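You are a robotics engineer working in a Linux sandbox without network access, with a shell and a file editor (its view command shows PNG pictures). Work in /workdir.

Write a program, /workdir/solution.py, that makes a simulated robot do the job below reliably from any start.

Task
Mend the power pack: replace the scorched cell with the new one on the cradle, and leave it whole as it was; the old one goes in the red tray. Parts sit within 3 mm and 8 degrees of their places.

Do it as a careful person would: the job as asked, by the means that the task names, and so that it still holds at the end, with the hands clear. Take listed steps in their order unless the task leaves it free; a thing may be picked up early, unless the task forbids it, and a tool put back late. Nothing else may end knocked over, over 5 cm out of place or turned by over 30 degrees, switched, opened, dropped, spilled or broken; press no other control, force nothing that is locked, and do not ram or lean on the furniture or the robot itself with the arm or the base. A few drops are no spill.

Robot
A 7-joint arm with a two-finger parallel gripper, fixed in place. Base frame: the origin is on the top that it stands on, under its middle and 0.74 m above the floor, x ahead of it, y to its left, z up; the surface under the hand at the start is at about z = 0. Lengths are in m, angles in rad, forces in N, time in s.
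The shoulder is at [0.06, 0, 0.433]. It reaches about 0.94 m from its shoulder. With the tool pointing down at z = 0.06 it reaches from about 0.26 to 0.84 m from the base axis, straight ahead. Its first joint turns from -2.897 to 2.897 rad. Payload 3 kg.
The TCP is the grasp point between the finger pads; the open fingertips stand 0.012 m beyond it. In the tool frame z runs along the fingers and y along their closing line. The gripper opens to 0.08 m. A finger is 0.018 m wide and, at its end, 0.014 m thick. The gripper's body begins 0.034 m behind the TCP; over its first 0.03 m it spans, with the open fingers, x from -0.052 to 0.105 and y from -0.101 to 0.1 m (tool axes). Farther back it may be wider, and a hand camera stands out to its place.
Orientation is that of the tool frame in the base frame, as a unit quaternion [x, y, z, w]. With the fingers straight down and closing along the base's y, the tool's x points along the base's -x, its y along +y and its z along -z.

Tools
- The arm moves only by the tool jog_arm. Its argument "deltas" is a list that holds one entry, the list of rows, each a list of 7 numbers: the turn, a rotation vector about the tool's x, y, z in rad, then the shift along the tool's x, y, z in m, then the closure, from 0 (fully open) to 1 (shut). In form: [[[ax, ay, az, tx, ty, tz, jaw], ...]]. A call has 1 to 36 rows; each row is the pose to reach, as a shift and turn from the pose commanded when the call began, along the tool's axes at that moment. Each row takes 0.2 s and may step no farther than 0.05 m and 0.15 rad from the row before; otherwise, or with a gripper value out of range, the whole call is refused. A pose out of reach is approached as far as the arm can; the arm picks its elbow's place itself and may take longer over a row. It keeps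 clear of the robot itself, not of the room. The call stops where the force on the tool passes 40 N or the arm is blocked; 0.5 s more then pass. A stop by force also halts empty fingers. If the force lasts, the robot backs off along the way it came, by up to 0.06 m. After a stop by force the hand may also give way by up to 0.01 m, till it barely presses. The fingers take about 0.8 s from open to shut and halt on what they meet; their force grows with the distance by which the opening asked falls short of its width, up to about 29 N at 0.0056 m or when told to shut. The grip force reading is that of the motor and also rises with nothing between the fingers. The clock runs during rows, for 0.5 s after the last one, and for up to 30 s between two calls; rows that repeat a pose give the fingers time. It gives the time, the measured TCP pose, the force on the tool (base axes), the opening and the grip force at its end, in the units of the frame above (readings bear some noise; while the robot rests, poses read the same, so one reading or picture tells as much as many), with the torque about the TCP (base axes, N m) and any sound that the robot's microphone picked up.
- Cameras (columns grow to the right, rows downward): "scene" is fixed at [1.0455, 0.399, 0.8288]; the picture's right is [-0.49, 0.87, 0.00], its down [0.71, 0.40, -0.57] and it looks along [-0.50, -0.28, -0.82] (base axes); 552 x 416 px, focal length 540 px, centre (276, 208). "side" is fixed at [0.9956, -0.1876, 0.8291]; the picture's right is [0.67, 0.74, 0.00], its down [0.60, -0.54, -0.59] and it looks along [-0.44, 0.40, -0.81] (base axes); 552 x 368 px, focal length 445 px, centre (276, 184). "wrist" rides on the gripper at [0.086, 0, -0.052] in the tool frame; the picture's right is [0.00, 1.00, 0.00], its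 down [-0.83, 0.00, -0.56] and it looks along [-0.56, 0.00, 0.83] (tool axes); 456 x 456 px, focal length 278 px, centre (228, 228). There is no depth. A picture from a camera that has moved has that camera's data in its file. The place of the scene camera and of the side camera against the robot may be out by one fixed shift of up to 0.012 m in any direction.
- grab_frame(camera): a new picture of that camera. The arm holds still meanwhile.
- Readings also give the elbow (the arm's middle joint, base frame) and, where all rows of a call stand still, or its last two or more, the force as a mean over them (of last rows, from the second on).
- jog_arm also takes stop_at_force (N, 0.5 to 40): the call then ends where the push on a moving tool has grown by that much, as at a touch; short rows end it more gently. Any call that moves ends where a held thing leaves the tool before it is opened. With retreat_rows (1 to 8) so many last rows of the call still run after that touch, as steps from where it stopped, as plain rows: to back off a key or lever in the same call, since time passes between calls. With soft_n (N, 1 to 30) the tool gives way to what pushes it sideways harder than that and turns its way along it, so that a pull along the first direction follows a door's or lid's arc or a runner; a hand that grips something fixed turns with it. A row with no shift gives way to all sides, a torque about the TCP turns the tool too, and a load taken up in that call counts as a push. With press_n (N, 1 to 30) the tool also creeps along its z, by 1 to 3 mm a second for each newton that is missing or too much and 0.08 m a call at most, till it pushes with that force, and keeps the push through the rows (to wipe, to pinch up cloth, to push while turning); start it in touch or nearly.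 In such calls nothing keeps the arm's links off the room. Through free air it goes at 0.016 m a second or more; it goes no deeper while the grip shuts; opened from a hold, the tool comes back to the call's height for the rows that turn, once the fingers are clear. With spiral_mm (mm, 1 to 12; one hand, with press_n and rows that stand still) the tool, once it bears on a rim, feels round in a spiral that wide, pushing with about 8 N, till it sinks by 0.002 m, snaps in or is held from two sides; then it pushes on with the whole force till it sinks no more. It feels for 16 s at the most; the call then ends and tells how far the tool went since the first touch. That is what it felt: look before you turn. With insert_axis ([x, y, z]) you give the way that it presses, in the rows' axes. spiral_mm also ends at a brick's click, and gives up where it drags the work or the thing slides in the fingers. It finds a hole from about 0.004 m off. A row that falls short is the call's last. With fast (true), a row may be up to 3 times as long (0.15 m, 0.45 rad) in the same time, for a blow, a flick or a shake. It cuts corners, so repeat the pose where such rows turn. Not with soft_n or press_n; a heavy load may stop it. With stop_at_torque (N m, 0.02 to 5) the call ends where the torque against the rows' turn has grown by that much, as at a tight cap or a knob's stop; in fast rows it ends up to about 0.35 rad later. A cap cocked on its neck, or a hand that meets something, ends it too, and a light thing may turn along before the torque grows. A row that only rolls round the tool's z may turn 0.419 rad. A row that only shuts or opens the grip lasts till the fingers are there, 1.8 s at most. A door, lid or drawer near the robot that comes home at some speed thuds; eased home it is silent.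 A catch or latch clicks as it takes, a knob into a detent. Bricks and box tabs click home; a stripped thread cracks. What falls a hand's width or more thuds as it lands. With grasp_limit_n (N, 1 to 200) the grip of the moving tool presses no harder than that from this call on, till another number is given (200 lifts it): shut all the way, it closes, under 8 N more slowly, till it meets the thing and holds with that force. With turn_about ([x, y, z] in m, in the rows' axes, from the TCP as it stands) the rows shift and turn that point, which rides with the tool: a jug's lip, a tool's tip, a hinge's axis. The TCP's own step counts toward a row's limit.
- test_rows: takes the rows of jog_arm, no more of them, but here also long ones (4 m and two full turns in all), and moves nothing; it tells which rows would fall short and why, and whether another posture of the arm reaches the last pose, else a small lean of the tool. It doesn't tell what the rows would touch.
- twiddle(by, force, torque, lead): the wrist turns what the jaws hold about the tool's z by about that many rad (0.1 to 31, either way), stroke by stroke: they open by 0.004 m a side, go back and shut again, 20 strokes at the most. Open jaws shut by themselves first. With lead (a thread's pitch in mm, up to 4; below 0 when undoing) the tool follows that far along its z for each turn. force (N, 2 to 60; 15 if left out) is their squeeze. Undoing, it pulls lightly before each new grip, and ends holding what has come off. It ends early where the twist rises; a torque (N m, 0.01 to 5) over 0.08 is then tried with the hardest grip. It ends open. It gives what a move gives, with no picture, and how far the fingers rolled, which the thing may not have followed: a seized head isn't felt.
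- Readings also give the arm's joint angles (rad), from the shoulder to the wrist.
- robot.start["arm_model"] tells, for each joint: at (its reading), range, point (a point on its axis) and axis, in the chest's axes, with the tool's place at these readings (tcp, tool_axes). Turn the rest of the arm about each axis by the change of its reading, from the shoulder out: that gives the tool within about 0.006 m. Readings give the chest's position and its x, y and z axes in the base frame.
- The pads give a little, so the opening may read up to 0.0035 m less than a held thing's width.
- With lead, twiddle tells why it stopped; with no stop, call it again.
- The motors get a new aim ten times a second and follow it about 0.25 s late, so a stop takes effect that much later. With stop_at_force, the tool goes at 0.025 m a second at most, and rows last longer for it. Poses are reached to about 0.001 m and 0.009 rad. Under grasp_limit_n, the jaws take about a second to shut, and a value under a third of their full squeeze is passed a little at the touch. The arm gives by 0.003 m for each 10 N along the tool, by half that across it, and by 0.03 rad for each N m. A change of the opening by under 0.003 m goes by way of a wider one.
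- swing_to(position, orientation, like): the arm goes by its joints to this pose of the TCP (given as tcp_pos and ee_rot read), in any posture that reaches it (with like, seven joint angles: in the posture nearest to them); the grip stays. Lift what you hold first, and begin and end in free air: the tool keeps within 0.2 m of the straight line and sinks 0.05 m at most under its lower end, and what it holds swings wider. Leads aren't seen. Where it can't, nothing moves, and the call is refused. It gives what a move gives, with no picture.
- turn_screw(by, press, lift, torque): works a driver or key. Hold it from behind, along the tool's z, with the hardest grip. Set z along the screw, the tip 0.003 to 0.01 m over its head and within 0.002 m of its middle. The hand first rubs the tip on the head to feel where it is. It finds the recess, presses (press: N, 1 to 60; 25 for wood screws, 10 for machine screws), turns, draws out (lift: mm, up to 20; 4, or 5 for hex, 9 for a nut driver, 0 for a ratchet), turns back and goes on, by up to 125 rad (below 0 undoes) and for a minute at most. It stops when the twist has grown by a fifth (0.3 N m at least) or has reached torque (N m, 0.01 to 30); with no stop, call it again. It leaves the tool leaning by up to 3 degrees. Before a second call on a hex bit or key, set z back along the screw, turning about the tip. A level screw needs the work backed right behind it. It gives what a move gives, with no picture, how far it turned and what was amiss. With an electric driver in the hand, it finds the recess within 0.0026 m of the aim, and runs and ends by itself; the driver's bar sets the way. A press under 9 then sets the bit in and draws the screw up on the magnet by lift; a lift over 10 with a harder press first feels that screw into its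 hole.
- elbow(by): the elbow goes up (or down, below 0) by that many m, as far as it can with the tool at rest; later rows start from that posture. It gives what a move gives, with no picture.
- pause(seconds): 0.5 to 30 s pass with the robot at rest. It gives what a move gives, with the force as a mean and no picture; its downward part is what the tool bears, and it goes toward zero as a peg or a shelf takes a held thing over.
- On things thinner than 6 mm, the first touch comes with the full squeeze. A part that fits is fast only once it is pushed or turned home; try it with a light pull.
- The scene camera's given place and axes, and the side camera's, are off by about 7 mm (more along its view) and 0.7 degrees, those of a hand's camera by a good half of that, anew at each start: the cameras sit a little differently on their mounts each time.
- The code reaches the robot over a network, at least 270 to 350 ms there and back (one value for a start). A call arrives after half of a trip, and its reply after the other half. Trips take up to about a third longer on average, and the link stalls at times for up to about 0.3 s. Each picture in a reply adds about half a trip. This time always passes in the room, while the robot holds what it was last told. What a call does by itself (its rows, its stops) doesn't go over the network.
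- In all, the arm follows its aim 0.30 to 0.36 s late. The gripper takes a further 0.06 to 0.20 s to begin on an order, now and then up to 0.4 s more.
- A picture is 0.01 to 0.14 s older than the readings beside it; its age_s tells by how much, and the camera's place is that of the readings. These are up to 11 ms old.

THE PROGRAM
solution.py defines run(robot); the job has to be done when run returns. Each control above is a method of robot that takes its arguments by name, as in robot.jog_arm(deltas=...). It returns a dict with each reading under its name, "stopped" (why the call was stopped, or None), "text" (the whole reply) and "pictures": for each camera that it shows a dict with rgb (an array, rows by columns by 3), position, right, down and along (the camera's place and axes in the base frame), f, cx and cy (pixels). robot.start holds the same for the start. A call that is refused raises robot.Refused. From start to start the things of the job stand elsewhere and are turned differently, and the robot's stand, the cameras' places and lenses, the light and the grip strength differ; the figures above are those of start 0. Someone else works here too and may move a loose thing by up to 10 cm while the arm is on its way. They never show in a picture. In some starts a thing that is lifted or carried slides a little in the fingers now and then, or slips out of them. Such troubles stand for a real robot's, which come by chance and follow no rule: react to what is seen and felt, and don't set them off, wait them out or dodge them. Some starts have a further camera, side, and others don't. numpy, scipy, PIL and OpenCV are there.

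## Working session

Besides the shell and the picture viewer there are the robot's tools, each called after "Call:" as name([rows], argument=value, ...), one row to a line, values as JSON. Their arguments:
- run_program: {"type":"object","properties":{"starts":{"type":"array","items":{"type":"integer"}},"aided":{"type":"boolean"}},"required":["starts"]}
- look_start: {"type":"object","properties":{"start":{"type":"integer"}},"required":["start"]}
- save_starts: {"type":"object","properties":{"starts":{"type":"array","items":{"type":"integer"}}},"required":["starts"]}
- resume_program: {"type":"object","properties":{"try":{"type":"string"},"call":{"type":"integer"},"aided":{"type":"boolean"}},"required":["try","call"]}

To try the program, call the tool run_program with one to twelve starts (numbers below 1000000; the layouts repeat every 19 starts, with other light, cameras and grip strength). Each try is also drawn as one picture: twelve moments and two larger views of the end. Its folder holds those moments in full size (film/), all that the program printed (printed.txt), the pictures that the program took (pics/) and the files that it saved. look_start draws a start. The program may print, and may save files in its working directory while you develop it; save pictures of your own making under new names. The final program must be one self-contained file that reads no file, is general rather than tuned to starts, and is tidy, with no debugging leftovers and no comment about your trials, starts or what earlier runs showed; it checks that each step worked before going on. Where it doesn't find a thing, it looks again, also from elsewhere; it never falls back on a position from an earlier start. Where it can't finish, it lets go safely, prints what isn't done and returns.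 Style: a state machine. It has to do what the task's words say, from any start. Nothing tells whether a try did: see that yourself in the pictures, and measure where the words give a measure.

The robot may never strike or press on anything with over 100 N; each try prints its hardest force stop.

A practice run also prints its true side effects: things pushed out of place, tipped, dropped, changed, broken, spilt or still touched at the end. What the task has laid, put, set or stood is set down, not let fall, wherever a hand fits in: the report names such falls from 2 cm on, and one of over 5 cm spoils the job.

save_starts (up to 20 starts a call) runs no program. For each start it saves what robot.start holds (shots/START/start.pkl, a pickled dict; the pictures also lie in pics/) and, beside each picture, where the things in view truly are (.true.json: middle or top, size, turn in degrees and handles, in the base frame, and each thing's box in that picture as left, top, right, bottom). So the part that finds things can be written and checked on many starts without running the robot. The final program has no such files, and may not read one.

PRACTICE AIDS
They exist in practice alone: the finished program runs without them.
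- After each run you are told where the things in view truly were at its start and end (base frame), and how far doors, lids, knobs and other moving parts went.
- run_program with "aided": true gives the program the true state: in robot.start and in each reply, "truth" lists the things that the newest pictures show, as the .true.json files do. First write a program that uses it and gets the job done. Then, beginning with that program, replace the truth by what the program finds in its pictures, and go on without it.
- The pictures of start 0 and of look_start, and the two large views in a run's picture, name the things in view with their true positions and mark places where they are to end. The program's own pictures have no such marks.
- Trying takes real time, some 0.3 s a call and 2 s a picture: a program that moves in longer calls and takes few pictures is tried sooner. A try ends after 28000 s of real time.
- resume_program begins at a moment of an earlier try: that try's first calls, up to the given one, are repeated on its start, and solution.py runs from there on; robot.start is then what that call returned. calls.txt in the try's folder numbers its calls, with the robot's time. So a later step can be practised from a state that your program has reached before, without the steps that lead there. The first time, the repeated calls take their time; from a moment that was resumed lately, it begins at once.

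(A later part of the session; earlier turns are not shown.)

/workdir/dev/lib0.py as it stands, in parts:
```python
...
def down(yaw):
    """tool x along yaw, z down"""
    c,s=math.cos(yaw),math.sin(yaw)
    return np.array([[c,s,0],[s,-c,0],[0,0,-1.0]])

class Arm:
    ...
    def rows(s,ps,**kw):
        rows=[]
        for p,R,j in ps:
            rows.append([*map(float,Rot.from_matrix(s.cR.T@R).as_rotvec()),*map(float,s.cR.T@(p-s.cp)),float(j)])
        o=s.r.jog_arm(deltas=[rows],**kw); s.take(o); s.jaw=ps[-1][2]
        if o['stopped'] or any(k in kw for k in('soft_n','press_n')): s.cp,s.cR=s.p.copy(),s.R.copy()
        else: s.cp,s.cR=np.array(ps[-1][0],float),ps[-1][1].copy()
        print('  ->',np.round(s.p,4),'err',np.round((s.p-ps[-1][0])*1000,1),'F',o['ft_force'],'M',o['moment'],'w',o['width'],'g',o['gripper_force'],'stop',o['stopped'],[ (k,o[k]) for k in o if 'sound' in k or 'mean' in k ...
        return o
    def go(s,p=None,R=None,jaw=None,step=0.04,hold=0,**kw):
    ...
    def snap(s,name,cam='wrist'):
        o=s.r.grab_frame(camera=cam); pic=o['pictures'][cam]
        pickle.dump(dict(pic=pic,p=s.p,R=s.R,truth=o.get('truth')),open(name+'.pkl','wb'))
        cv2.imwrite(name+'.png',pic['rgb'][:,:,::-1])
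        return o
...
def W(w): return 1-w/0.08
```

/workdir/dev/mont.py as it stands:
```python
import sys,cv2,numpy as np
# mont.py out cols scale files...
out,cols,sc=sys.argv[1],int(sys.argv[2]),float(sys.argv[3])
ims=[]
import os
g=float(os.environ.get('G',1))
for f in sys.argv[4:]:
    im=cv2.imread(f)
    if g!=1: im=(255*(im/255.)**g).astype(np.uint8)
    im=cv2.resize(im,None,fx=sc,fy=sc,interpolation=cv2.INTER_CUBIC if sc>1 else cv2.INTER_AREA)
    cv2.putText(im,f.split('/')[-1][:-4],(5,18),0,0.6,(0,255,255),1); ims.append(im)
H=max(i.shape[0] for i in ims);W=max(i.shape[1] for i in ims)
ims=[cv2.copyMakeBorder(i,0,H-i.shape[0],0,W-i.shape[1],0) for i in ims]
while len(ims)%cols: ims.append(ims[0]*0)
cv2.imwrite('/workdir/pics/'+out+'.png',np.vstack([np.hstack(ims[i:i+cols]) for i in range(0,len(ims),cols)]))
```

View /workdir/pics/a.png

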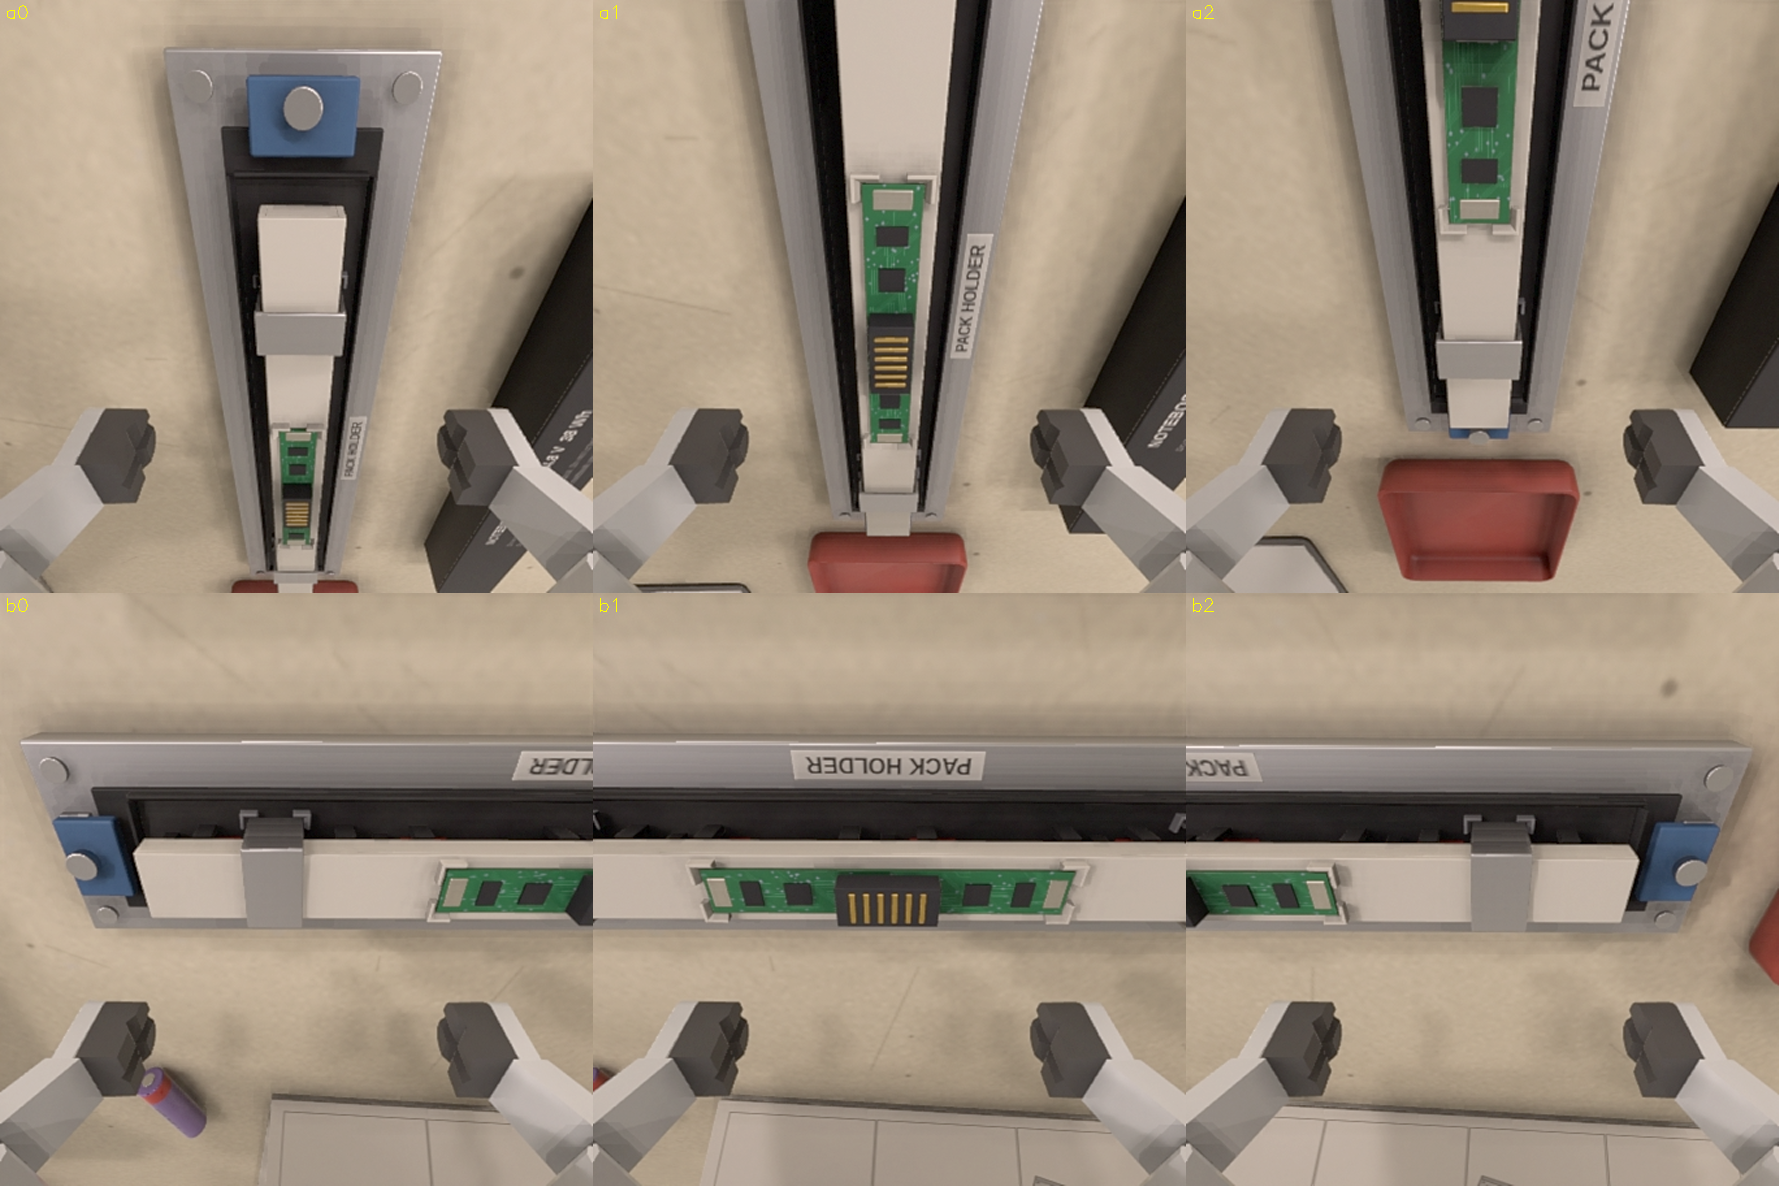

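```bash
cd /workdir/dev && tail -14 ../runs/004_start0/calls.txt | head -5; python3 - <<'EOF'
s=open('lib0.py').read()
s=s.replace("""o['stopped'],[ (k,o[k]) for k in o if 'sound' in k or 'mean' in k], list(o.get('pictures',{})))""","""(o['stopped'] or '')[:60],[ (k,o[k]) for k in o if 'heard' in k or 'mean' in k])""")
s+='''
def T(o,*names):
    for t in o['truth']:
        if not names or any(n in t['name'] for n in names): print('     ',t['name'],t.get('centre'),t['size'],t['yaw'],t.get('tilt'),t.get('foot_top_z'))
'''
open('lib0.py','w').write(s)
EOF
cat > e3.py <<'EOF'
def run(robot):
    a=Arm(robot)
    R=down(math.pi)
    for i,x in enumerate([0.3935,0.6065]):
        a.go([x,0.135,0.08],R,jaw=W(0.05))
        a.go([x,0.135,0.034],R,step=0.02,hold=1,stop_at_force=10); a.go(hold=1)
        a.go(jaw=1.0,hold=2); a.snap(f'g{i}')
        for k in range(5):
            o=a.go(a.cp+[0,0,0.002],hold=1)
        a.go([x,0.135,0.09]); T(a.snap(f'h{i}'),'clip')
        a.go([x,0.02,0.09])
        a.go([x,0.02,0.03])
        a.go([x,0.02,0.01],stop_at_force=3)
        a.go(jaw=W(0.05),hold=2)
        a.go([x,0.02,0.09]); T(a.snap(f'i{i}'),'clip')
    x=0.5
    a.go([x,0.135,0.08],R,jaw=W(0.05)); a.snap('r0')
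    a.go([x,0.135,0.036],R,step=0.02,hold=1,stop_at_force=10); a.go(hold=1)
    a.go(jaw=1.0,hold=2); a.snap(f'r1')
    for k in range(5):
        o=a.go(a.cp+[0,0,0.002],hold=1)
    a.go([x,0.135,0.09]); T(a.snap(f'r2'))
    a.go([x,0.36,0.09])
    a.go([x,0.36,0.03])
    a.go([x,0.36,0.0],stop_at_force=3)
    a.go(jaw=W(0.05),hold=2)
    a.go([x,0.36,0.09],jaw=0); T(a.snap(f'r3'))
    for i,x in enumerate([0.45,0.53,0.61]):
        a.go([x,0.135,0.07],R); o=a.snap(f'a{i}')
    R=down(math.pi/2)
    for i,x in enumerate([0.40,0.5,0.6]):
        a.go([x,0.115,0.07],R); o=a.snap(f'b{i}'); T(o,'cell')
EOF
cat lib0.py e3.py > ../solution.py
```

```text
22 31.1 s jog_arm
23 31.4 s grab_frame
24 33.5 s jog_arm
25 33.8 s grab_frame
26 35.5 s jog_arm
```

Call:
resume_program(try="004_start0", call=23, aided=true)

```text
start 0: the program ran to its end; ended at 124 s after 67 calls; force stops 0; side effects: none; picture: runs/005_start0/film.png
truly, at the start (base frame, m): cell middle [0.318, -0.06, 0.009], turned 108.0 degrees; battery cover middle [0.5, 0.135, 0.032], turned 180.0 degrees; scrap top [0.795, 0.135, 0.004], turned 180.0 degrees; cradle middle [0.22, 0.15, 0.008], turned 180.0 degrees
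truly, at the end (base frame, m): cell middle [0.606, 0.135, 0.024], turned 180.0 degrees; cell middle [0.318, -0.06, 0.009], turned 108.0 degrees; cell middle [0.465, 0.135, 0.024], turned 180.0 degrees; cell middle [0.393, 0.135, 0.024], turned 180.0 degrees; cell retainer middle [0.499, 0.36, 0.006], turned -180.0 degrees; protection board middle [0.499, 0.359, 0.014], turned -180.0 degrees; steel clip middle [0.609, 0.02, 0.011], turned 180.0 degrees; battery cover middle [0.499, 0.261, 0.017], turned 180.0 degrees; scorched cell middle [0.535, 0.135, 0.024], turned 180.0 degrees; scrap top [0.795, 0.135, 0.004], turned 180.0 degrees; red tray middle [0.795, 0.135, 0.011], turned 180.0 degrees; leaflet middle [0.583, -0.181, 0.133], turned 174.0 degrees; cradle middle [0.22, 0.15, 0.008], turned 180.0 degrees
76 0.3596 0.0123] err [-2.4 -0.4 12.3] F [0.3, -0.1, 0.0] M [-0.03, 0.0, 0.04] w 0.0236 g 29.3 stop stopped in row 1: the force on the tool changed by as much a []
  -> [0.4976 0.3596 0.0124] err [0.  0.  0.1] F [-0.2, 0.5, -0.1] M [-0.02, 0.01, -0.01] w 0.0503 g 0.0 stop  [('mean force', [0.2, 0.02, -0.07])]
  -> [0.501  0.3607 0.0892] err [ 1.   0.7 -0.8] F [-0.5, -0.4, 0.3] M [-0.01, -0.01, -0.01] w 0.08 g 0.0 stop  []
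      cell [0.318, -0.06, 0.009] [0.065, 0.018, 0.018] 108.0 0 [0.0, 0.018]
      cell retainer [0.499, 0.36, 0.006] [0.294, 0.024, 0.013] -180.0 0 [0.0, 0.013]
      protection board [0.499, 0.359, 0.014] [0.11, 0.016, 0.01] -180.0 0 [0.01, 0.019]
      battery cover [0.499, 0.261, 0.017] [0.302, 0.04, 0.034] 180.0 0 [0.0, 0.034]
      scrap None [0.134, 0.114] 180.0 None None
      cradle [0.22, 0.15, 0.008] [0.096, 0.064, 0.015] 180.0 0 [0.0, 0.015]
      red tray [0.795, 0.135, 0.011] [0.14, 0.12, 0.022] 180.0 0 [0.0, 0.022]
  -> [0.4512 0.1338 0.0687] err [ 1.2 -1.2 -1.3] F [-1.0, -0.5, 0.3] M [0.0, 0.02, -0.01] w 0.08 g 0.1 stop  []
  -> [0.531  0.1334 0.0692] err [ 1.  -1.6 -0.8] F [-0.1, 0.0, -0.4] M [0.02, -0.02, -0.03] w 0.08 g 0.0 stop  []
  -> [0.6109 0.1347 0.0689] err [ 0.9 -0.3 -1.1] F [-0.5, 0.5, 0.2] M [0.01, -0.01, 0.01] w 0.08 g 0.0 stop  []
  -> [0.4017 0.1151 0.07  ] err [1.7 0.1 0. ] F [0.6, -0.7, -1.1] M [0.0, 0.0, -0.02] w 0.08 g 0.1 stop  []
      cell [0.318, -0.06, 0.009] [0.065, 0.018, 0.018] 108.0 0 [0.0, 0.018]
      cell [0.465, 0.135, 0.024] [0.065, 0.018, 0.018] 180.0 0 [0.015, 0.033]
      cell [0.393, 0.135, 0.024] [0.065, 0.018, 0.018] 180.0 0 [0.015, 0.033]
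  -> [0.5017 0.1137 0.0706] err [ 1.7 -1.3  0.6] F [0.8, -0.3, -0.1] M [-0.04, 0.02, 0.03] w 0.08 g 0.0 stop  []
      cell [0.606, 0.135, 0.024] [0.065, 0.018, 0.018] 180.0 0 [0.015, 0.033]
      cell [0.318, -0.06, 0.009] [0.065, 0.018, 0.018] 108.0 0 [0.0, 0.018]
      cell [0.465, 0.135, 0.024] [0.065, 0.018, 0.018] 180.0 0 [0.015, 0.033]
      cell [0.393, 0.135, 0.024] [0.065, 0.018, 0.018] 180.0 0 [0.015, 0.033]
      scorched cell [0.535, 0.135, 0.024] [0.065, 0.018, 0.018] 180.0 0 [0.015, 0.033]
  -> [0.6023 0.1141 0.0694] err [ 2.3 -0.9 -0.6] F [0.9, -0.5, 0.6] M [0.01, 0.01, 0.0] w 0.08 g 0.1 stop  []
      cell [0.606, 0.135, 0.024] [0.065, 0.018, 0.018] 180.0 0 [0.015, 0.033]
      cell [0.318, -0.06, 0.009] [0.065, 0.018, 0.018] 108.0 0 [0.0, 0.018]
      scorched cell [0.535, 0.135, 0.024] [0.065, 0.018, 0.018] 180.0 0 [0.015, 0.033]
```

```bash
cd /workdir; D=runs/005_start0; cut -c1-190 $D/printed.txt | sed 's/stopped in row 1: the force on the tool changed by as much a/FS/; s/mean force/mf/' | head -64; G=0.6 python3 dev/mont.py a 3 1.3 $D/a?.png $D/b?.png;  G=0.7 python3 dev/mont.py b 4 0.9 $D/[ghi]0.png $D/i1.png $D/r?.png
```

```text
  -> [0.3924 0.135  0.0808] err [-1.1  0.   0.8] F [0.4, -0.3, 0.5] M [-0.02, 0.04, -0.01] w 0.0493 g 0.0 stop  []
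  -> [0.3933 0.1356 0.0344] err [-0.2  0.6  0.4] F [-0.4, -0.4, -0.8] M [0.01, 0.02, 0.01] w 0.0493 g 0.0 stop  []
  -> [0.3934 0.1356 0.0345] err [-0.1  0.6  0.5] F [0.0, -0.3, 0.3] M [0.0, 0.0, 0.03] w 0.0493 g 0.1 stop  [('mf', [0.06, 0.06, -0.25])]
  -> [0.3934 0.1351 0.0345] err [-0.1  0.1  0.5] F [0.2, -3.4, -0.3] M [-0.04, -0.02, -0.03] w 0.0287 g 28.6 stop  [('mf', [0.31, -1.55, 0.48])]
  -> [0.3934 0.1351 0.0345] err [-0.1  0.1 -1.5] F [0.4, -0.4, -3.0] M [-0.01, 0.03, -0.02] w 0.0287 g 29.4 stop  []
  -> [0.394  0.1351 0.0383] err [0.5 0.1 0.3] F [0.6, 0.0, -1.0] M [0.01, 0.0, 0.03] w 0.0287 g 28.8 stop  [('heard', 'pop')]
  -> [0.3927 0.1347 0.0402] err [-0.8 -0.3  0.2] F [-0.2, -1.1, 0.5] M [-0.03, 0.01, -0.04] w 0.0287 g 29.1 stop  []
  -> [0.3927 0.1346 0.0421] err [-0.8 -0.4  0.1] F [-0.6, 1.0, -0.3] M [0.0, 0.05, -0.03] w 0.0287 g 29.3 stop  []
  -> [0.3929 0.1349 0.0442] err [-0.6 -0.1  0.2] F [-0.8, 0.1, -0.1] M [-0.03, 0.01, 0.03] w 0.0287 g 29.3 stop  []
  -> [0.3908 0.1345 0.0896] err [-2.7 -0.5 -0.4] F [-0.3, -0.2, -0.1] M [0.01, -0.02, -0.02] w 0.0287 g 29.6 stop  []
      steel clip [0.606, 0.135, 0.027] [0.018, 0.029, 0.023] 180.0 0 [0.015, 0.038]
      steel clip [0.391, 0.134, 0.082] [0.018, 0.029, 0.023] -180.0 0 [0.07, 0.093]
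  -> [0.3936 0.0189 0.0897] err [ 0.1 -1.1 -0.3] F [0.2, -1.0, -0.1] M [0.01, 0.03, 0.0] w 0.0287 g 29.3 stop  []
  -> [0.3939 0.0204 0.0301] err [0.4 0.4 0.1] F [1.0, 0.3, -0.2] M [0.01, -0.03, 0.02] w 0.0287 g 29.0 stop  []
  -> [0.3943 0.0208 0.0194] err [0.8 0.8 9.4] F [-0.4, 1.1, 0.6] M [0.02, -0.01, 0.01] w 0.0287 g 29.1 stop FS []
  -> [0.3943 0.0207 0.0193] err [ 0.  -0.1 -0.1] F [0.8, 0.0, -0.9] M [0.01, -0.02, 0.0] w 0.0504 g 0.0 stop  [('mf', [0.13, 0.04, 0.24])]
  -> [0.3921 0.0196 0.0892] err [-1.4 -0.4 -0.8] F [-0.2, 0.5, 0.0] M [0.0, 0.0, 0.01] w 0.0504 g 0.0 stop  []
      steel clip [0.606, 0.135, 0.027] [0.018, 0.029, 0.023] 180.0 0 [0.015, 0.038]
      steel clip [0.394, 0.021, 0.011] [0.018, 0.029, 0.023] 180.0 0 [0.0, 0.023]
  -> [0.6041 0.1345 0.0799] err [-2.4 -0.5 -0.1] F [0.0, -0.5, -0.1] M [0.0, 0.02, 0.03] w 0.0504 g 0.0 stop  []
  -> [0.6052 0.1341 0.0342] err [-1.3 -0.9  0.2] F [-0.4, -0.6, -0.6] M [-0.01, -0.01, 0.03] w 0.0504 g 0.1 stop  []
  -> [0.6052 0.1341 0.0342] err [-1.3 -0.9  0.2] F [-0.3, 0.5, -0.4] M [-0.01, 0.03, 0.0] w 0.0504 g 0.0 stop  [('mf', [-0.38, -0.03, 0.12])]
  -> [0.6053 0.1352 0.0342] err [-1.2  0.2  0.2] F [0.0, 2.7, -0.4] M [0.03, 0.01, 0.02] w 0.0285 g 29.1 stop  [('mf', [0.11, 2.0, 0.21])]
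  -> [0.6053 0.1352 0.0342] err [-1.2  0.2 -1.8] F [1.1, 1.7, -2.1] M [0.03, -0.03, 0.01] w 0.0285 g 28.7 stop  []
  -> [0.6053 0.135  0.0376] err [-1.2  0.  -0.4] F [-0.5, -0.4, 0.5] M [0.01, 0.05, -0.03] w 0.0285 g 29.6 stop  [('heard', 'pop')]
  -> [0.6052 0.1351 0.0393] err [-1.3  0.1 -0.7] F [-0.3, 0.7, 0.1] M [0.0, 0.0, 0.02] w 0.0285 g 28.5 stop  []
  -> [0.6057 0.1341 0.0425] err [-0.8 -0.9  0.5] F [-0.5, -0.3, 0.0] M [-0.03, -0.03, 0.03] w 0.0285 g 29.0 stop  []
  -> [0.6053 0.1346 0.0442] err [-1.2 -0.4  0.2] F [0.0, 0.3, -0.5] M [-0.03, 0.01, -0.03] w 0.0285 g 28.7 stop  []
  -> [0.6053 0.1341 0.0905] err [-1.2 -0.9  0.5] F [0.7, 0.5, 0.8] M [-0.03, 0.02, -0.02] w 0.0285 g 28.9 stop  []
      steel clip [0.607, 0.134, 0.083] [0.018, 0.029, 0.023] 180.0 0 [0.072, 0.094]
  -> [0.6083 0.0206 0.0903] err [1.8 0.6 0.3] F [0.1, 0.1, -1.0] M [0.02, 0.03, -0.01] w 0.0285 g 29.5 stop  []
  -> [0.6072 0.0211 0.0293] err [ 0.7  1.1 -0.7] F [-0.4, 0.8, -0.1] M [0.0, -0.03, -0.02] w 0.0285 g 28.6 stop  []
  -> [0.6072 0.0199 0.019 ] err [ 0.7 -0.1  9. ] F [0.2, 0.2, 0.4] M [0.01, -0.01, -0.02] w 0.0285 g 29.4 stop FS []
  -> [0.6072 0.0199 0.0189] err [ 0.   0.  -0.1] F [-0.3, 0.1, 1.0] M [-0.01, -0.02, -0.03] w 0.0506 g 0.1 stop  [('mf', [-0.02, 0.08, -0.14])]
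  -> [0.6033 0.0205 0.093 ] err [-3.2  0.5  3. ] F [-0.2, 0.3, -0.4] M [-0.02, 0.05, -0.01] w 0.0506 g 0.0 stop  []
      steel clip [0.609, 0.02, 0.011] [0.018, 0.029, 0.023] 180.0 0 [0.0, 0.023]
      clipboard [0.96, -0.155, 0.009] [0.228, 0.32, 0.018] -177.0 0 [0.0, 0.018]
  -> [0.4977 0.1346 0.0817] err [-2.3 -0.4  1.7] F [0.0, 1.0, -0.4] M [-0.02, -0.04, 0.0] w 0.0506 g 0.0 stop  []
  -> [0.4986 0.1343 0.0381] err [-1.4 -0.7  2.1] F [-0.3, 0.3, 0.1] M [-0.01, 0.01, 0.01] w 0.0506 g 0.1 stop  []
  -> [0.4985 0.1343 0.0382] err [-1.5 -0.7  2.2] F [0.1, 0.6, 0.8] M [0.0, -0.01, 0.02] w 0.0506 g 0.0 stop  [('mf', [0.05, -0.19, 0.12])]
  -> [0.4985 0.1343 0.0382] err [-1.5 -0.7  2.2] F [-0.2, -0.7, 0.6] M [0.02, -0.19, -0.04] w 0.0236 g 28.7 stop  [('mf', [0.16, -0.01, 0.2])]
  -> [0.4989 0.1348 0.0396] err [-1.1 -0.2  1.6] F [-1.9, -0.5, -0.5] M [-0.01, 0.02, 0.02] w 0.0236 g 28.9 stop  []
  -> [0.4988 0.1341 0.0412] err [-1.2 -0.9  1.2] F [-1.8, 1.6, -1.1] M [-0.01, -0.07, -0.04] w 0.0236 g 28.8 stop  []
  -> [0.4989 0.1341 0.0434] err [-1.1 -0.9  1.4] F [0.2, -1.1, 0.1] M [-0.01, 0.01, -0.01] w 0.0236 g 29.1 stop  []
  -> [0.4987 0.1341 0.0457] err [-1.3 -0.9  1.7] F [-0.4, 0.0, -0.6] M [0.0, 0.02, 0.0] w 0.0236 g 29.1 stop  []
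  -> [0.4987 0.134  0.0477] err [-1.3 -1.   1.7] F [0.7, 0.2, -1.2] M [0.0, 0.01, 0.0] w 0.0236 g 29.1 stop  []
  -> [0.4997 0.1344 0.0921] err [-0.3 -0.6  2.1] F [0.1, -0.2, -0.9] M [0.04, 0.0, 0.02] w 0.0236 g 28.9 stop  []
      cell [0.318, -0.06, 0.009] [0.065, 0.018, 0.018] 108.0 0 [0.0, 0.018]
      cell retainer [0.501, 0.134, 0.087] [0.294, 0.024, 0.013] -180.0 0 [0.08, 0.093]
      protection board [0.501, 0.134, 0.095] [0.11, 0.016, 0.01] -180.0 0 [0.09, 0.099]
      steel clip [0.609, 0.02, 0.011] [0.018, 0.029, 0.023] 180.0 0 [0.0, 0.023]
      battery cover [0.499, 0.261, 0.017] [0.302, 0.04, 0.034] 180.0 0 [0.0, 0.034]
      scrap None [0.134, 0.114] 180.0 None None
      cradle [0.22, 0.15, 0.008] [0.096, 0.064, 0.015] 180.0 0 [0.0, 0.015]
      red tray [0.795, 0.135, 0.011] [0.14, 0.12, 0.022] 180.0 0 [0.0, 0.022]
      leaflet [0.583, -0.181, 0.133] [0.42, 0.193, 0.265] 174.0 0 [0.0, 0.265]
  -> [0.4974 0.359  0.0924] err [-2.6 -1.   2.4] F [-0.1, 0.4, -0.5] M [-0.02, 0.02, -0.02] w 0.0235 g 28.9 stop  []
  -> [0.4977 0.3597 0.0319] err [-2.3 -0.3  1.9] F [0.8, 0.4, -1.1] M [0.02, 0.03, 0.01] w 0.0236 g 29.1 stop  []
  -> [0.4976 0.3596 0.0123] err [-2.4 -0.4 12.3] F [0.3, -0.1, 0.0] M [-0.03, 0.0, 0.04] w 0.0236 g 29.3 stop FS []
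  -> [0.4976 0.3596 0.0124] err [0.  0.  0.1] F [-0.2, 0.5, -0.1] M [-0.02, 0.01, -0.01] w 0.0503 g 0.0 stop  [('mf', [0.2, 0.02, -0.07])]
  -> [0.501  0.3607 0.0892] err [ 1.   0.7 -0.8] F [-0.5, -0.4, 0.3] M [-0.01, -0.01, -0.01] w 0.08 g 0.0 stop  []
      cell [0.318, -0.06, 0.009] [0.065, 0.018, 0.018] 108.0 0 [0.0, 0.018]
      cell retainer [0.499, 0.36, 0.006] [0.294, 0.024, 0.013] -180.0 0 [0.0, 0.013]
      protection board [0.499, 0.359, 0.014] [0.11, 0.016, 0.01] -180.0 0 [0.01, 0.019]
```

View /workdir/pics/a.png

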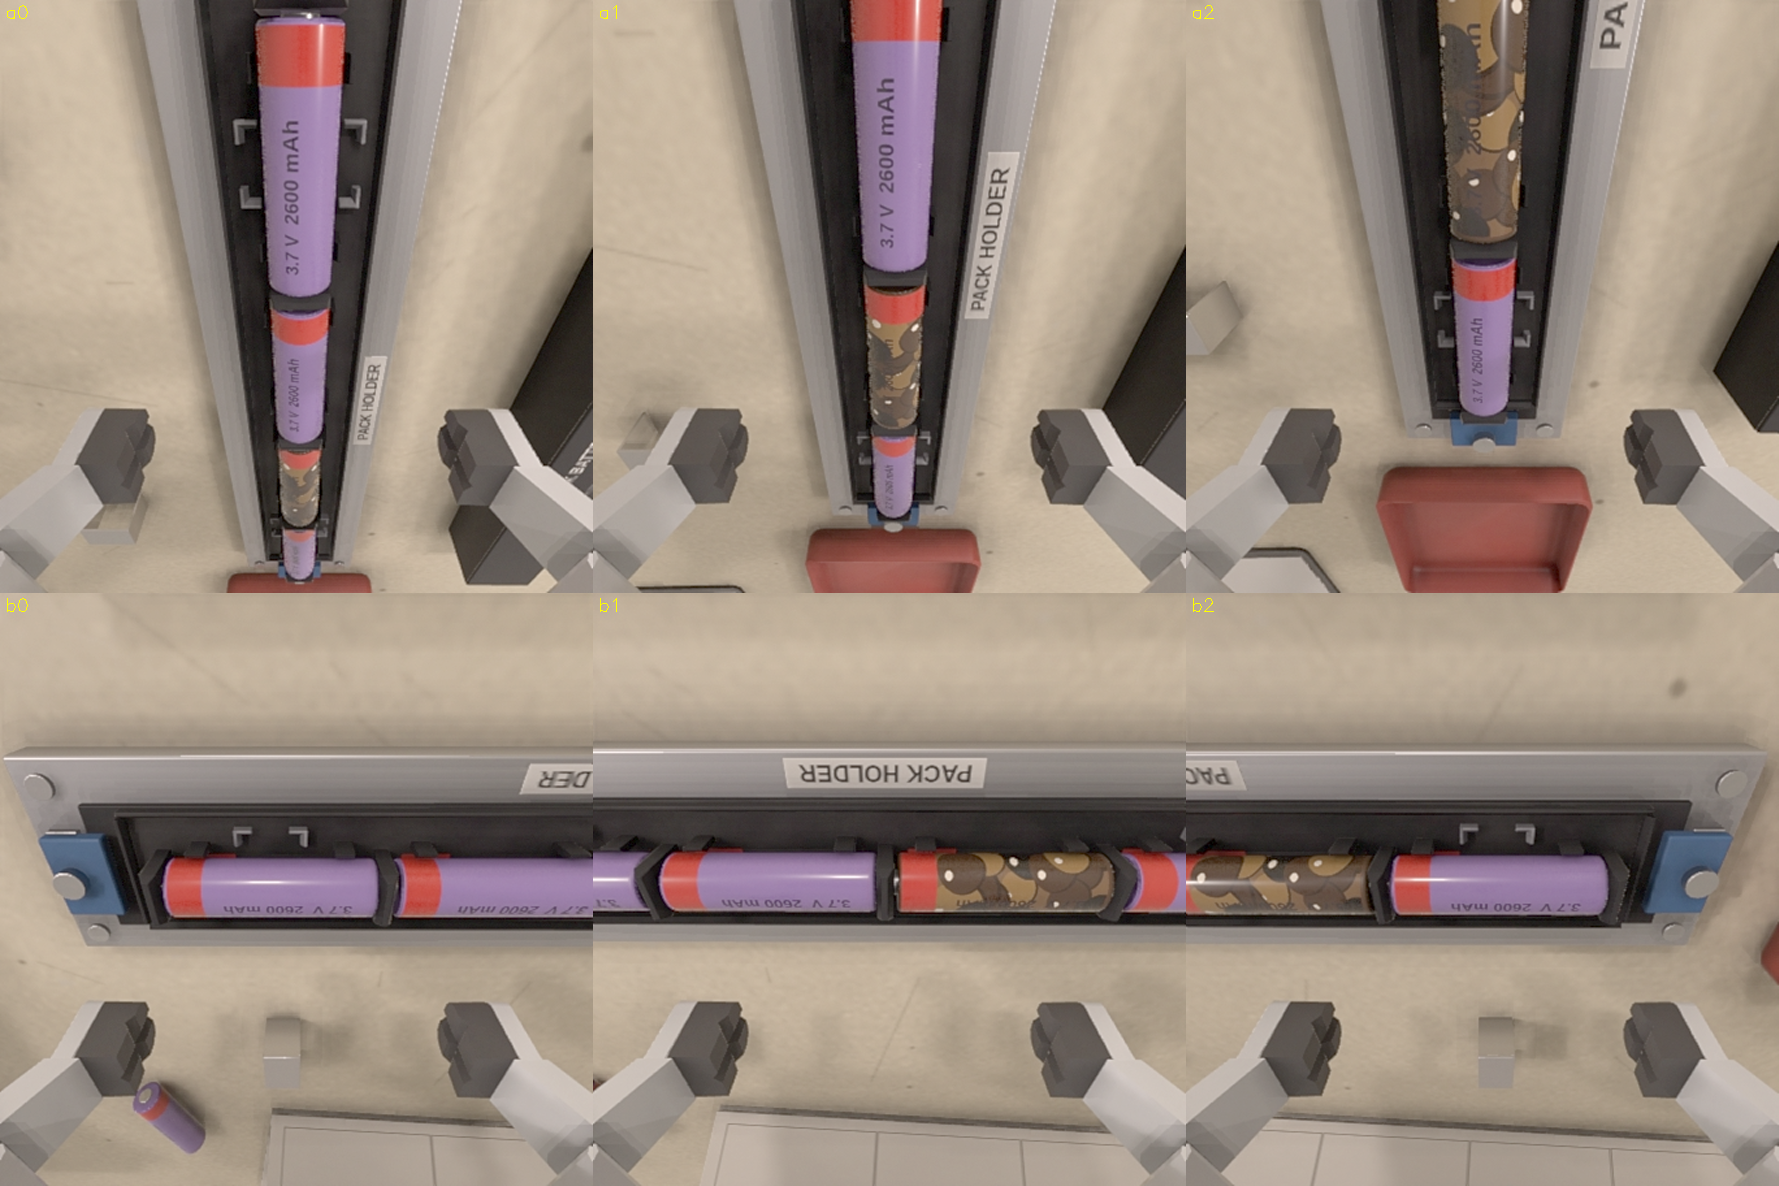

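View /workdir/pics/b.png

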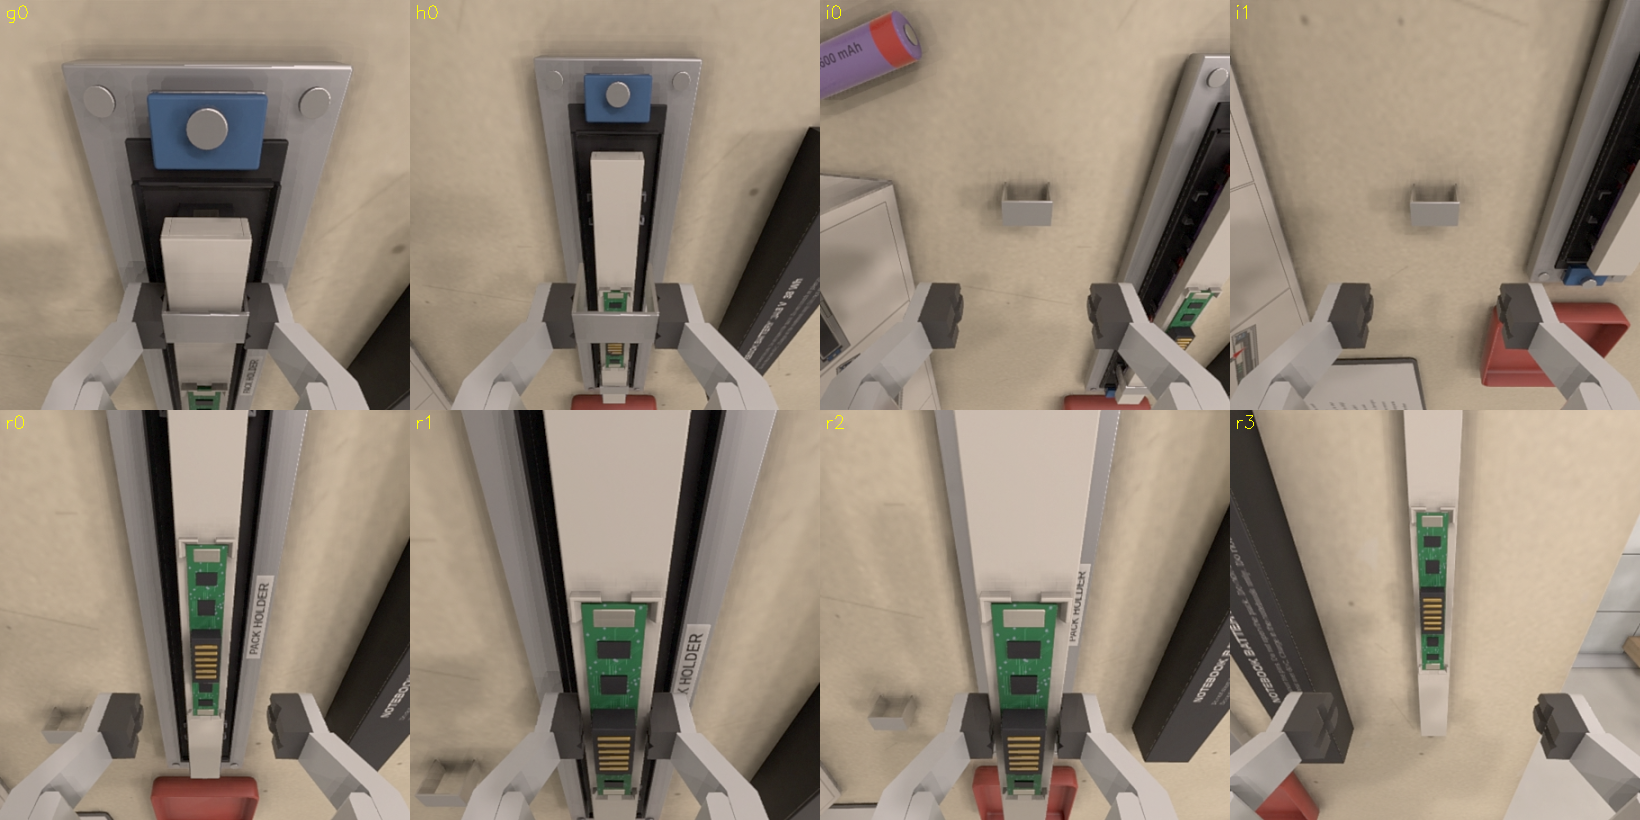

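```bash
cd /workdir/dev && tail -2 ../runs/005_start0/calls.txt; cat >> lib0.py <<'EOF'
def fine(a,p,R=None,n=3,tol=0.0003):
    p=np.array(p,float); R=a.cR if R is None else R
    a.go(p,R)
    for i in range(n):
        e=p-a.p; er=Rot.from_matrix(R@a.R.T).as_rotvec()
        print('     fine',np.round(e*1000,2),np.round(er*1000,1))
        if np.abs(e).max()<tol and np.abs(er).max()<0.002: break
        a.go(a.cp+e,Rot.from_rotvec(er).as_matrix()@a.cR)
def find(o,name,near=None):
    c=[t for t in o['truth'] if t['name']==name]
    if near is not None: c.sort(key=lambda t:np.linalg.norm(np.array(t['centre'][:2])-near[:2]))
    return c[0]
EOF
cat > e4.py <<'EOF'
def run(robot):
    a=Arm(robot)
    R=down(math.pi)
    x=0.5355
    a.go([x,0.135,0.08],R,jaw=W(0.035))
    fine(a,[x,0.135,0.05],R)
    a.go(a.cp+[0,0,-0.020],R,step=0.02,hold=1,stop_at_force=10)
    a.go(jaw=1.0,hold=2); a.snap(f'g0')
    for k in range(4):
        o=a.go(a.cp+[0,0,0.002],hold=1)
    a.go([x,0.135,0.09]); T(a.snap(f'g1'),'scor')
    a.go([0.795,0.135,0.09])
    a.go([0.795,0.135,0.03])
    a.go([0.795,0.135,0.0],stop_at_force=3)
    a.go(jaw=W(0.035),hold=2)
    a.go([0.795,0.135,0.09],jaw=0); T(a.snap(f'g2'),'scor')
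    a.go([0.57,0.135,0.06]); a.snap('g3')
    a.go([0.535,0.115,0.06],down(math.pi/2)); a.snap('g4')
    Rc=down(math.radians(108))
    a.go([0.318,-0.06,0.10],Rc,jaw=W(0.04)); a.snap('n0')
    fine(a,[0.318,-0.06,0.035],Rc)
    a.go(a.cp+[0,0,-0.020],step=0.02,hold=1,stop_at_force=10)
    a.go(jaw=1.0,hold=2)
    a.go(a.cp+[0,0,0.07]); T(a.snap('n1'),'cell')
    a.go([x,0.135,0.08],R)
    fine(a,[x,0.135,0.05],R); T(a.snap('n2'),'cell')
    a.go(a.cp+[0,0,-0.025],stop_at_force=5)
    a.go(a.cp+[0,0,-0.005],stop_at_force=12)
    T(a.snap('n3'),'cell')
    a.go(jaw=W(0.035),hold=2)
    a.go([x,0.135,0.08],R);T(a.snap('n4'),'cell')
EOF
cat lib0.py e4.py > ../solution.py
```

```text
89 123.3 s jog_arm
90 123.6 s grab_frame
```

Call:
resume_program(try="005_start0", call=90, aided=true)

```text
start 0: the program ran to its end; ended at 186 s after 46 calls; force stops 0; side effects: none; picture: runs/006_start0/film.png
truly, at the start (base frame, m): cell middle [0.318, -0.06, 0.009], turned 108.0 degrees; battery cover middle [0.5, 0.135, 0.032], turned 180.0 degrees; scrap top [0.795, 0.135, 0.004], turned 180.0 degrees; cradle middle [0.22, 0.15, 0.008], turned 180.0 degrees
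truly, at the end (base frame, m): cell middle [0.606, 0.135, 0.024], turned 180.0 degrees; cell middle [0.536, 0.136, 0.024], turned -180.0 degrees; cell middle [0.465, 0.135, 0.024], turned 180.0 degrees; cell middle [0.393, 0.135, 0.024], turned 180.0 degrees; cell retainer middle [0.498, 0.354, 0.006], turned 180.0 degrees; protection board middle [0.498, 0.354, 0.014], turned 180.0 degrees; steel clip middle [0.608, 0.02, 0.011], turned 180.0 degrees; steel clip middle [0.394, 0.021, 0.011], turned 180.0 degrees; battery cover middle [0.499, 0.261, 0.017], turned 180.0 degrees; scorched cell middle [0.795, 0.139, 0.013], turned -180.0 degrees; scrap top [0.795, 0.135, 0.004], turned 180.0 degrees; red tray middle [0.795, 0.135, 0.011], turned 180.0 degrees; leaflet middle [0.583, -0.181, 0.133], turned 174.0 degrees; cradle middle [0.22, 0.15, 0.008], turned 180.0 degrees
  cell [0.317, -0.062, 0.079] [0.065, 0.018, 0.018] 108.0 1 [0.07, 0.089]
      cell retainer [0.498, 0.354, 0.006] [0.294, 0.024, 0.013] 180.0 0 [0.0, 0.013]
  -> [0.5344 0.1363 0.079 ] err [-1.1  1.3 -1. ] F [-0.6, 0.7, -0.5] M [0.01, 0.01, -0.01] w 0.0175 g 29.1 stop  []
  -> [0.5344 0.1358 0.0489] err [-1.1  0.8 -1.1] F [-0.1, -0.3, -0.3] M [0.01, 0.03, 0.01] w 0.0175 g 29.6 stop  []
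     fine [ 1.1 -0.8  1.1] [-2.  2.  4.]
  -> [0.5357 0.1355 0.0494] err [-0.9  1.3 -1.7] F [0.6, -0.2, -1.4] M [0.0, 0.04, 0.01] w 0.0175 g 28.7 stop  []
     fine [-0.2 -0.5  0.6] [0. 0. 4.]
  -> [0.536  0.1346 0.0505] err [-0.4  0.9 -1.2] F [0.2, -0.3, 0.3] M [0.0, 0.04, 0.01] w 0.0175 g 29.0 stop  []
     fine [-0.5  0.4 -0.5] [ 0.  0. -6.]
  -> [0.5349 0.134  0.0502] err [-1.  -0.1 -1. ] F [0.2, -0.7, -0.9] M [-0.03, 0.03, -0.01] w 0.0175 g 29.4 stop  []
      cell [0.606, 0.135, 0.024] [0.065, 0.018, 0.018] 180.0 0 [0.015, 0.033]
      cell [0.536, 0.134, 0.046] [0.065, 0.018, 0.018] 180.0 5 [0.036, 0.056]
      cell [0.465, 0.135, 0.024] [0.065, 0.018, 0.018] 180.0 0 [0.015, 0.033]
      cell retainer [0.498, 0.354, 0.006] [0.294, 0.024, 0.013] 180.0 0 [0.0, 0.013]
  -> [0.535  0.1355 0.0307] err [-0.9  1.4  4.5] F [-0.2, -1.1, 1.3] M [-0.03, 0.02, 0.0] w 0.0175 g 29.1 stop stopped in row 1: the force on the tool changed by as much a []
  -> [0.535  0.1355 0.0307] err [0. 0. 5.] F [0.2, 0.7, 0.6] M [-0.03, 0.0, -0.01] w 0.0175 g 29.0 stop stopped in row 1: the force on the tool changed by as much a []
      cell [0.606, 0.135, 0.024] [0.065, 0.018, 0.018] 180.0 0 [0.015, 0.033]
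      cell [0.536, 0.136, 0.026] [0.065, 0.018, 0.018] 180.0 5 [0.016, 0.036]
      cell [0.465, 0.135, 0.024] [0.065, 0.018, 0.018] 180.0 0 [0.015, 0.033]
      cell retainer [0.498, 0.354, 0.006] [0.294, 0.024, 0.013] 180.0 0 [0.0, 0.013]
  -> [0.535  0.1355 0.0307] err [0. 0. 0.] F [0.0, 0.1, 0.5] M [0.0, 0.01, 0.0] w 0.0354 g 0.1 stop  [('mean force', [0.12, 0.03, -0.04])]
  -> [0.5357 0.1326 0.0807] err [ 0.2 -2.4  0.7] F [-0.1, -0.4, 1.0] M [-0.01, 0.03, -0.01] w 0.0353 g 0.1 stop  []
      cell [0.606, 0.135, 0.024] [0.065, 0.018, 0.018] 180.0 0 [0.015, 0.033]
      cell [0.536, 0.136, 0.024] [0.065, 0.018, 0.018] -180.0 6 [0.014, 0.034]
      cell [0.465, 0.135, 0.024] [0.065, 0.018, 0.018] 180.0 0 [0.015, 0.033]
      cell retainer [0.498, 0.354, 0.006] [0.294, 0.024, 0.013] 180.0 0 [0.0, 0.013]
      scorched cell [0.795, 0.139, 0.013] [0.065, 0.018, 0.018] -180.0 15 [0.002, 0.025]
```

```bash
cd /workdir; D=runs/006_start0; cut -c1-190 $D/printed.txt | sed 's/stopped in row 1: the force on the tool changed by as much a/FS/; s/mean force/mf/' | head -40; G=0.6 python3 dev/mont.py a 4 1.0 $D/g[0234].png $D/n[0134].png
```

```text
  -> [0.5339 0.1357 0.0796] err [-1.6  0.7 -0.4] F [-1.0, 0.3, -0.2] M [0.03, -0.03, 0.03] w 0.0353 g 0.2 stop  []
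  -> [0.5338 0.1352 0.0497] err [-1.7  0.2 -0.3] F [-0.5, -0.4, -0.3] M [-0.03, 0.01, 0.02] w 0.0353 g 0.0 stop  []
     fine [ 1.7 -0.2  0.3] [0. 4. 4.]
  -> [0.5361 0.135  0.0503] err [-1.1  0.2 -0. ] F [-0.7, -0.3, 0.0] M [0.04, 0.0, 0.01] w 0.0353 g 0.0 stop  []
     fine [-0.6  0.  -0.3] [-2. -8. -6.]
  -> [0.5359 0.1352 0.0502] err [-0.7  0.4  0.2] F [0.9, -0.1, -0.5] M [0.0, 0.03, -0.03] w 0.0353 g 0.0 stop  []
     fine [-0.4 -0.2 -0.2] [2. 6. 4.]
  -> [0.5345 0.1352 0.0491] err [-1.7  0.6 -0.7] F [1.2, 0.4, 0.7] M [0.05, 0.0, 0.0] w 0.0353 g 0.0 stop  []
  -> [0.5347 0.1342 0.0307] err [-1.5 -0.4  0.9] F [-2.0, -0.2, 5.4] M [-0.06, -0.01, 0.03] w 0.0354 g 0.6 stop  []
  -> [0.535  0.1343 0.0307] err [-1.2 -0.3  0.9] F [-2.5, -0.2, 6.6] M [-0.01, 0.01, -0.02] w 0.0176 g 28.9 stop  [('mf', [-1.73, -0.56, 6.03])]
  -> [0.535  0.1344 0.0307] err [-1.2 -0.2 -1.1] F [0.2, -0.8, 0.5] M [0.0, -0.05, 0.01] w 0.0176 g 29.5 stop  []
  -> [0.535  0.1345 0.0326] err [-1.2 -0.1 -1.2] F [0.2, 0.0, -0.3] M [-0.02, -0.01, -0.01] w 0.0176 g 29.0 stop  []
  -> [0.5355 0.1351 0.0354] err [-0.7  0.5 -0.4] F [-1.9, -0.2, -1.4] M [0.01, 0.07, -0.02] w 0.0176 g 29.2 stop  []
  -> [0.5353 0.135  0.0371] err [-0.9  0.4 -0.7] F [-0.1, -0.8, -0.5] M [-0.01, 0.03, 0.0] w 0.0176 g 29.3 stop  []
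  -> [0.5341 0.1346 0.0897] err [-1.4 -0.4 -0.3] F [0.9, 0.3, -0.3] M [0.01, -0.04, 0.02] w 0.0176 g 29.0 stop  []
      scorched cell [0.535, 0.135, 0.083] [0.065, 0.018, 0.018] -180.0 1 [0.074, 0.093]
  -> [0.7945 0.1349 0.0907] err [-0.5 -0.1  0.7] F [0.2, -0.6, -0.2] M [0.01, 0.03, 0.0] w 0.0176 g 28.5 stop  []
  -> [0.7938 0.1367 0.0321] err [-1.2  1.7  2.1] F [0.0, 0.3, -0.3] M [0.01, 0.07, -0.01] w 0.0176 g 29.3 stop  []
  -> [0.7944 0.1368 0.0198] err [-0.6  1.8 19.8] F [1.5, 0.3, 0.5] M [-0.05, -0.03, 0.0] w 0.0176 g 28.9 stop FS []
  -> [0.7932 0.1363 0.0197] err [-1.2 -0.5 -0.1] F [0.5, -0.1, -0.6] M [0.03, -0.01, 0.03] w 0.0354 g 0.0 stop  [('mf', [0.08, 0.03, 0.22])]
  -> [0.7946 0.1334 0.09  ] err [-0.4 -1.6  0. ] F [-0.4, -0.6, -0.6] M [-0.01, -0.01, 0.03] w 0.0802 g 0.0 stop  []
      scorched cell [0.795, 0.139, 0.013] [0.065, 0.018, 0.018] -180.0 15 [0.002, 0.025]
  -> [0.5688 0.1339 0.0605] err [-1.2 -1.1  0.5] F [-0.1, 0.1, -0.5] M [0.01, 0.03, 0.02] w 0.0802 g 0.0 stop  []
  -> [0.5344 0.1148 0.0585] err [-0.6 -0.2 -1.5] F [0.0, -0.4, -0.1] M [0.01, 0.0, -0.02] w 0.0802 g 0.1 stop  []
  -> [ 0.3169 -0.058   0.0988] err [-1.1  2.  -1.2] F [0.1, 0.4, -1.0] M [0.02, 0.02, -0.03] w 0.0399 g 0.0 stop  []
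  -> [ 0.3177 -0.0596  0.0329] err [-0.3  0.4 -2.1] F [0.4, -0.5, -0.7] M [0.01, -0.03, -0.02] w 0.0399 g 0.1 stop  []
     fine [ 0.3 -0.4  2.1] [ 0.4 -2.8  0.4]
  -> [ 0.3174 -0.0595  0.0352] err [-0.9  0.9 -1.9] F [0.5, 0.9, -0.6] M [0.02, -0.02, -0.01] w 0.0399 g 0.1 stop  []
     fine [ 0.6 -0.5 -0.2] [ 0.4 -2.8  0.4]
  -> [ 0.318  -0.0603  0.035 ] err [-0.9  0.6 -1.9] F [0.3, 0.0, 0.0] M [0.01, -0.03, 0.01] w 0.0399 g 0.1 stop  []
     fine [0.  0.3 0. ] [-3.7  5.1  3.2]
  -> [ 0.3189 -0.0598  0.0351] err [ 0.   0.8 -1.8] F [0.8, 0.0, -0.1] M [-0.02, -0.02, -0.03] w 0.0399 g 0.1 stop  []
  -> [ 0.3178 -0.0598  0.0151] err [-1.1  0.8 -1.8] F [0.0, -0.8, 0.3] M [0.01, -0.02, 0.03] w 0.0399 g 0.1 stop  []
  -> [ 0.3178 -0.0598  0.015 ] err [-1.1  0.8 -1.9] F [0.1, 1.0, -0.3] M [-0.02, -0.03, 0.01] w 0.0174 g 29.3 stop  [('mf', [0.02, -0.23, -0.02])]
  -> [ 0.3171 -0.0614  0.0851] err [-1.8 -0.8 -1.8] F [1.2, -0.2, -0.6] M [0.02, 0.01, 0.03] w 0.0174 g 29.1 stop  []
      cell [0.317, -0.062, 0.079] [0.065, 0.018, 0.018] 108.0 1 [0.07, 0.089]
      cell retainer [0.498, 0.354, 0.006] [0.294, 0.024, 0.013] 180.0 0 [0.0, 0.013]
  -> [0.5344 0.1363 0.079 ] err [-1.1  1.3 -1. ] F [-0.6, 0.7, -0.5] M [0.01, 0.01, -0.01] w 0.0175 g 29.1 stop  []
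  -> [0.5344 0.1358 0.0489] err [-1.1  0.8 -1.1] F [-0.1, -0.3, -0.3] M [0.01, 0.03, 0.01] w 0.0175 g 29.6 stop  []
     fine [ 1.1 -0.8  1.1] [-2.  2.  4.]
```

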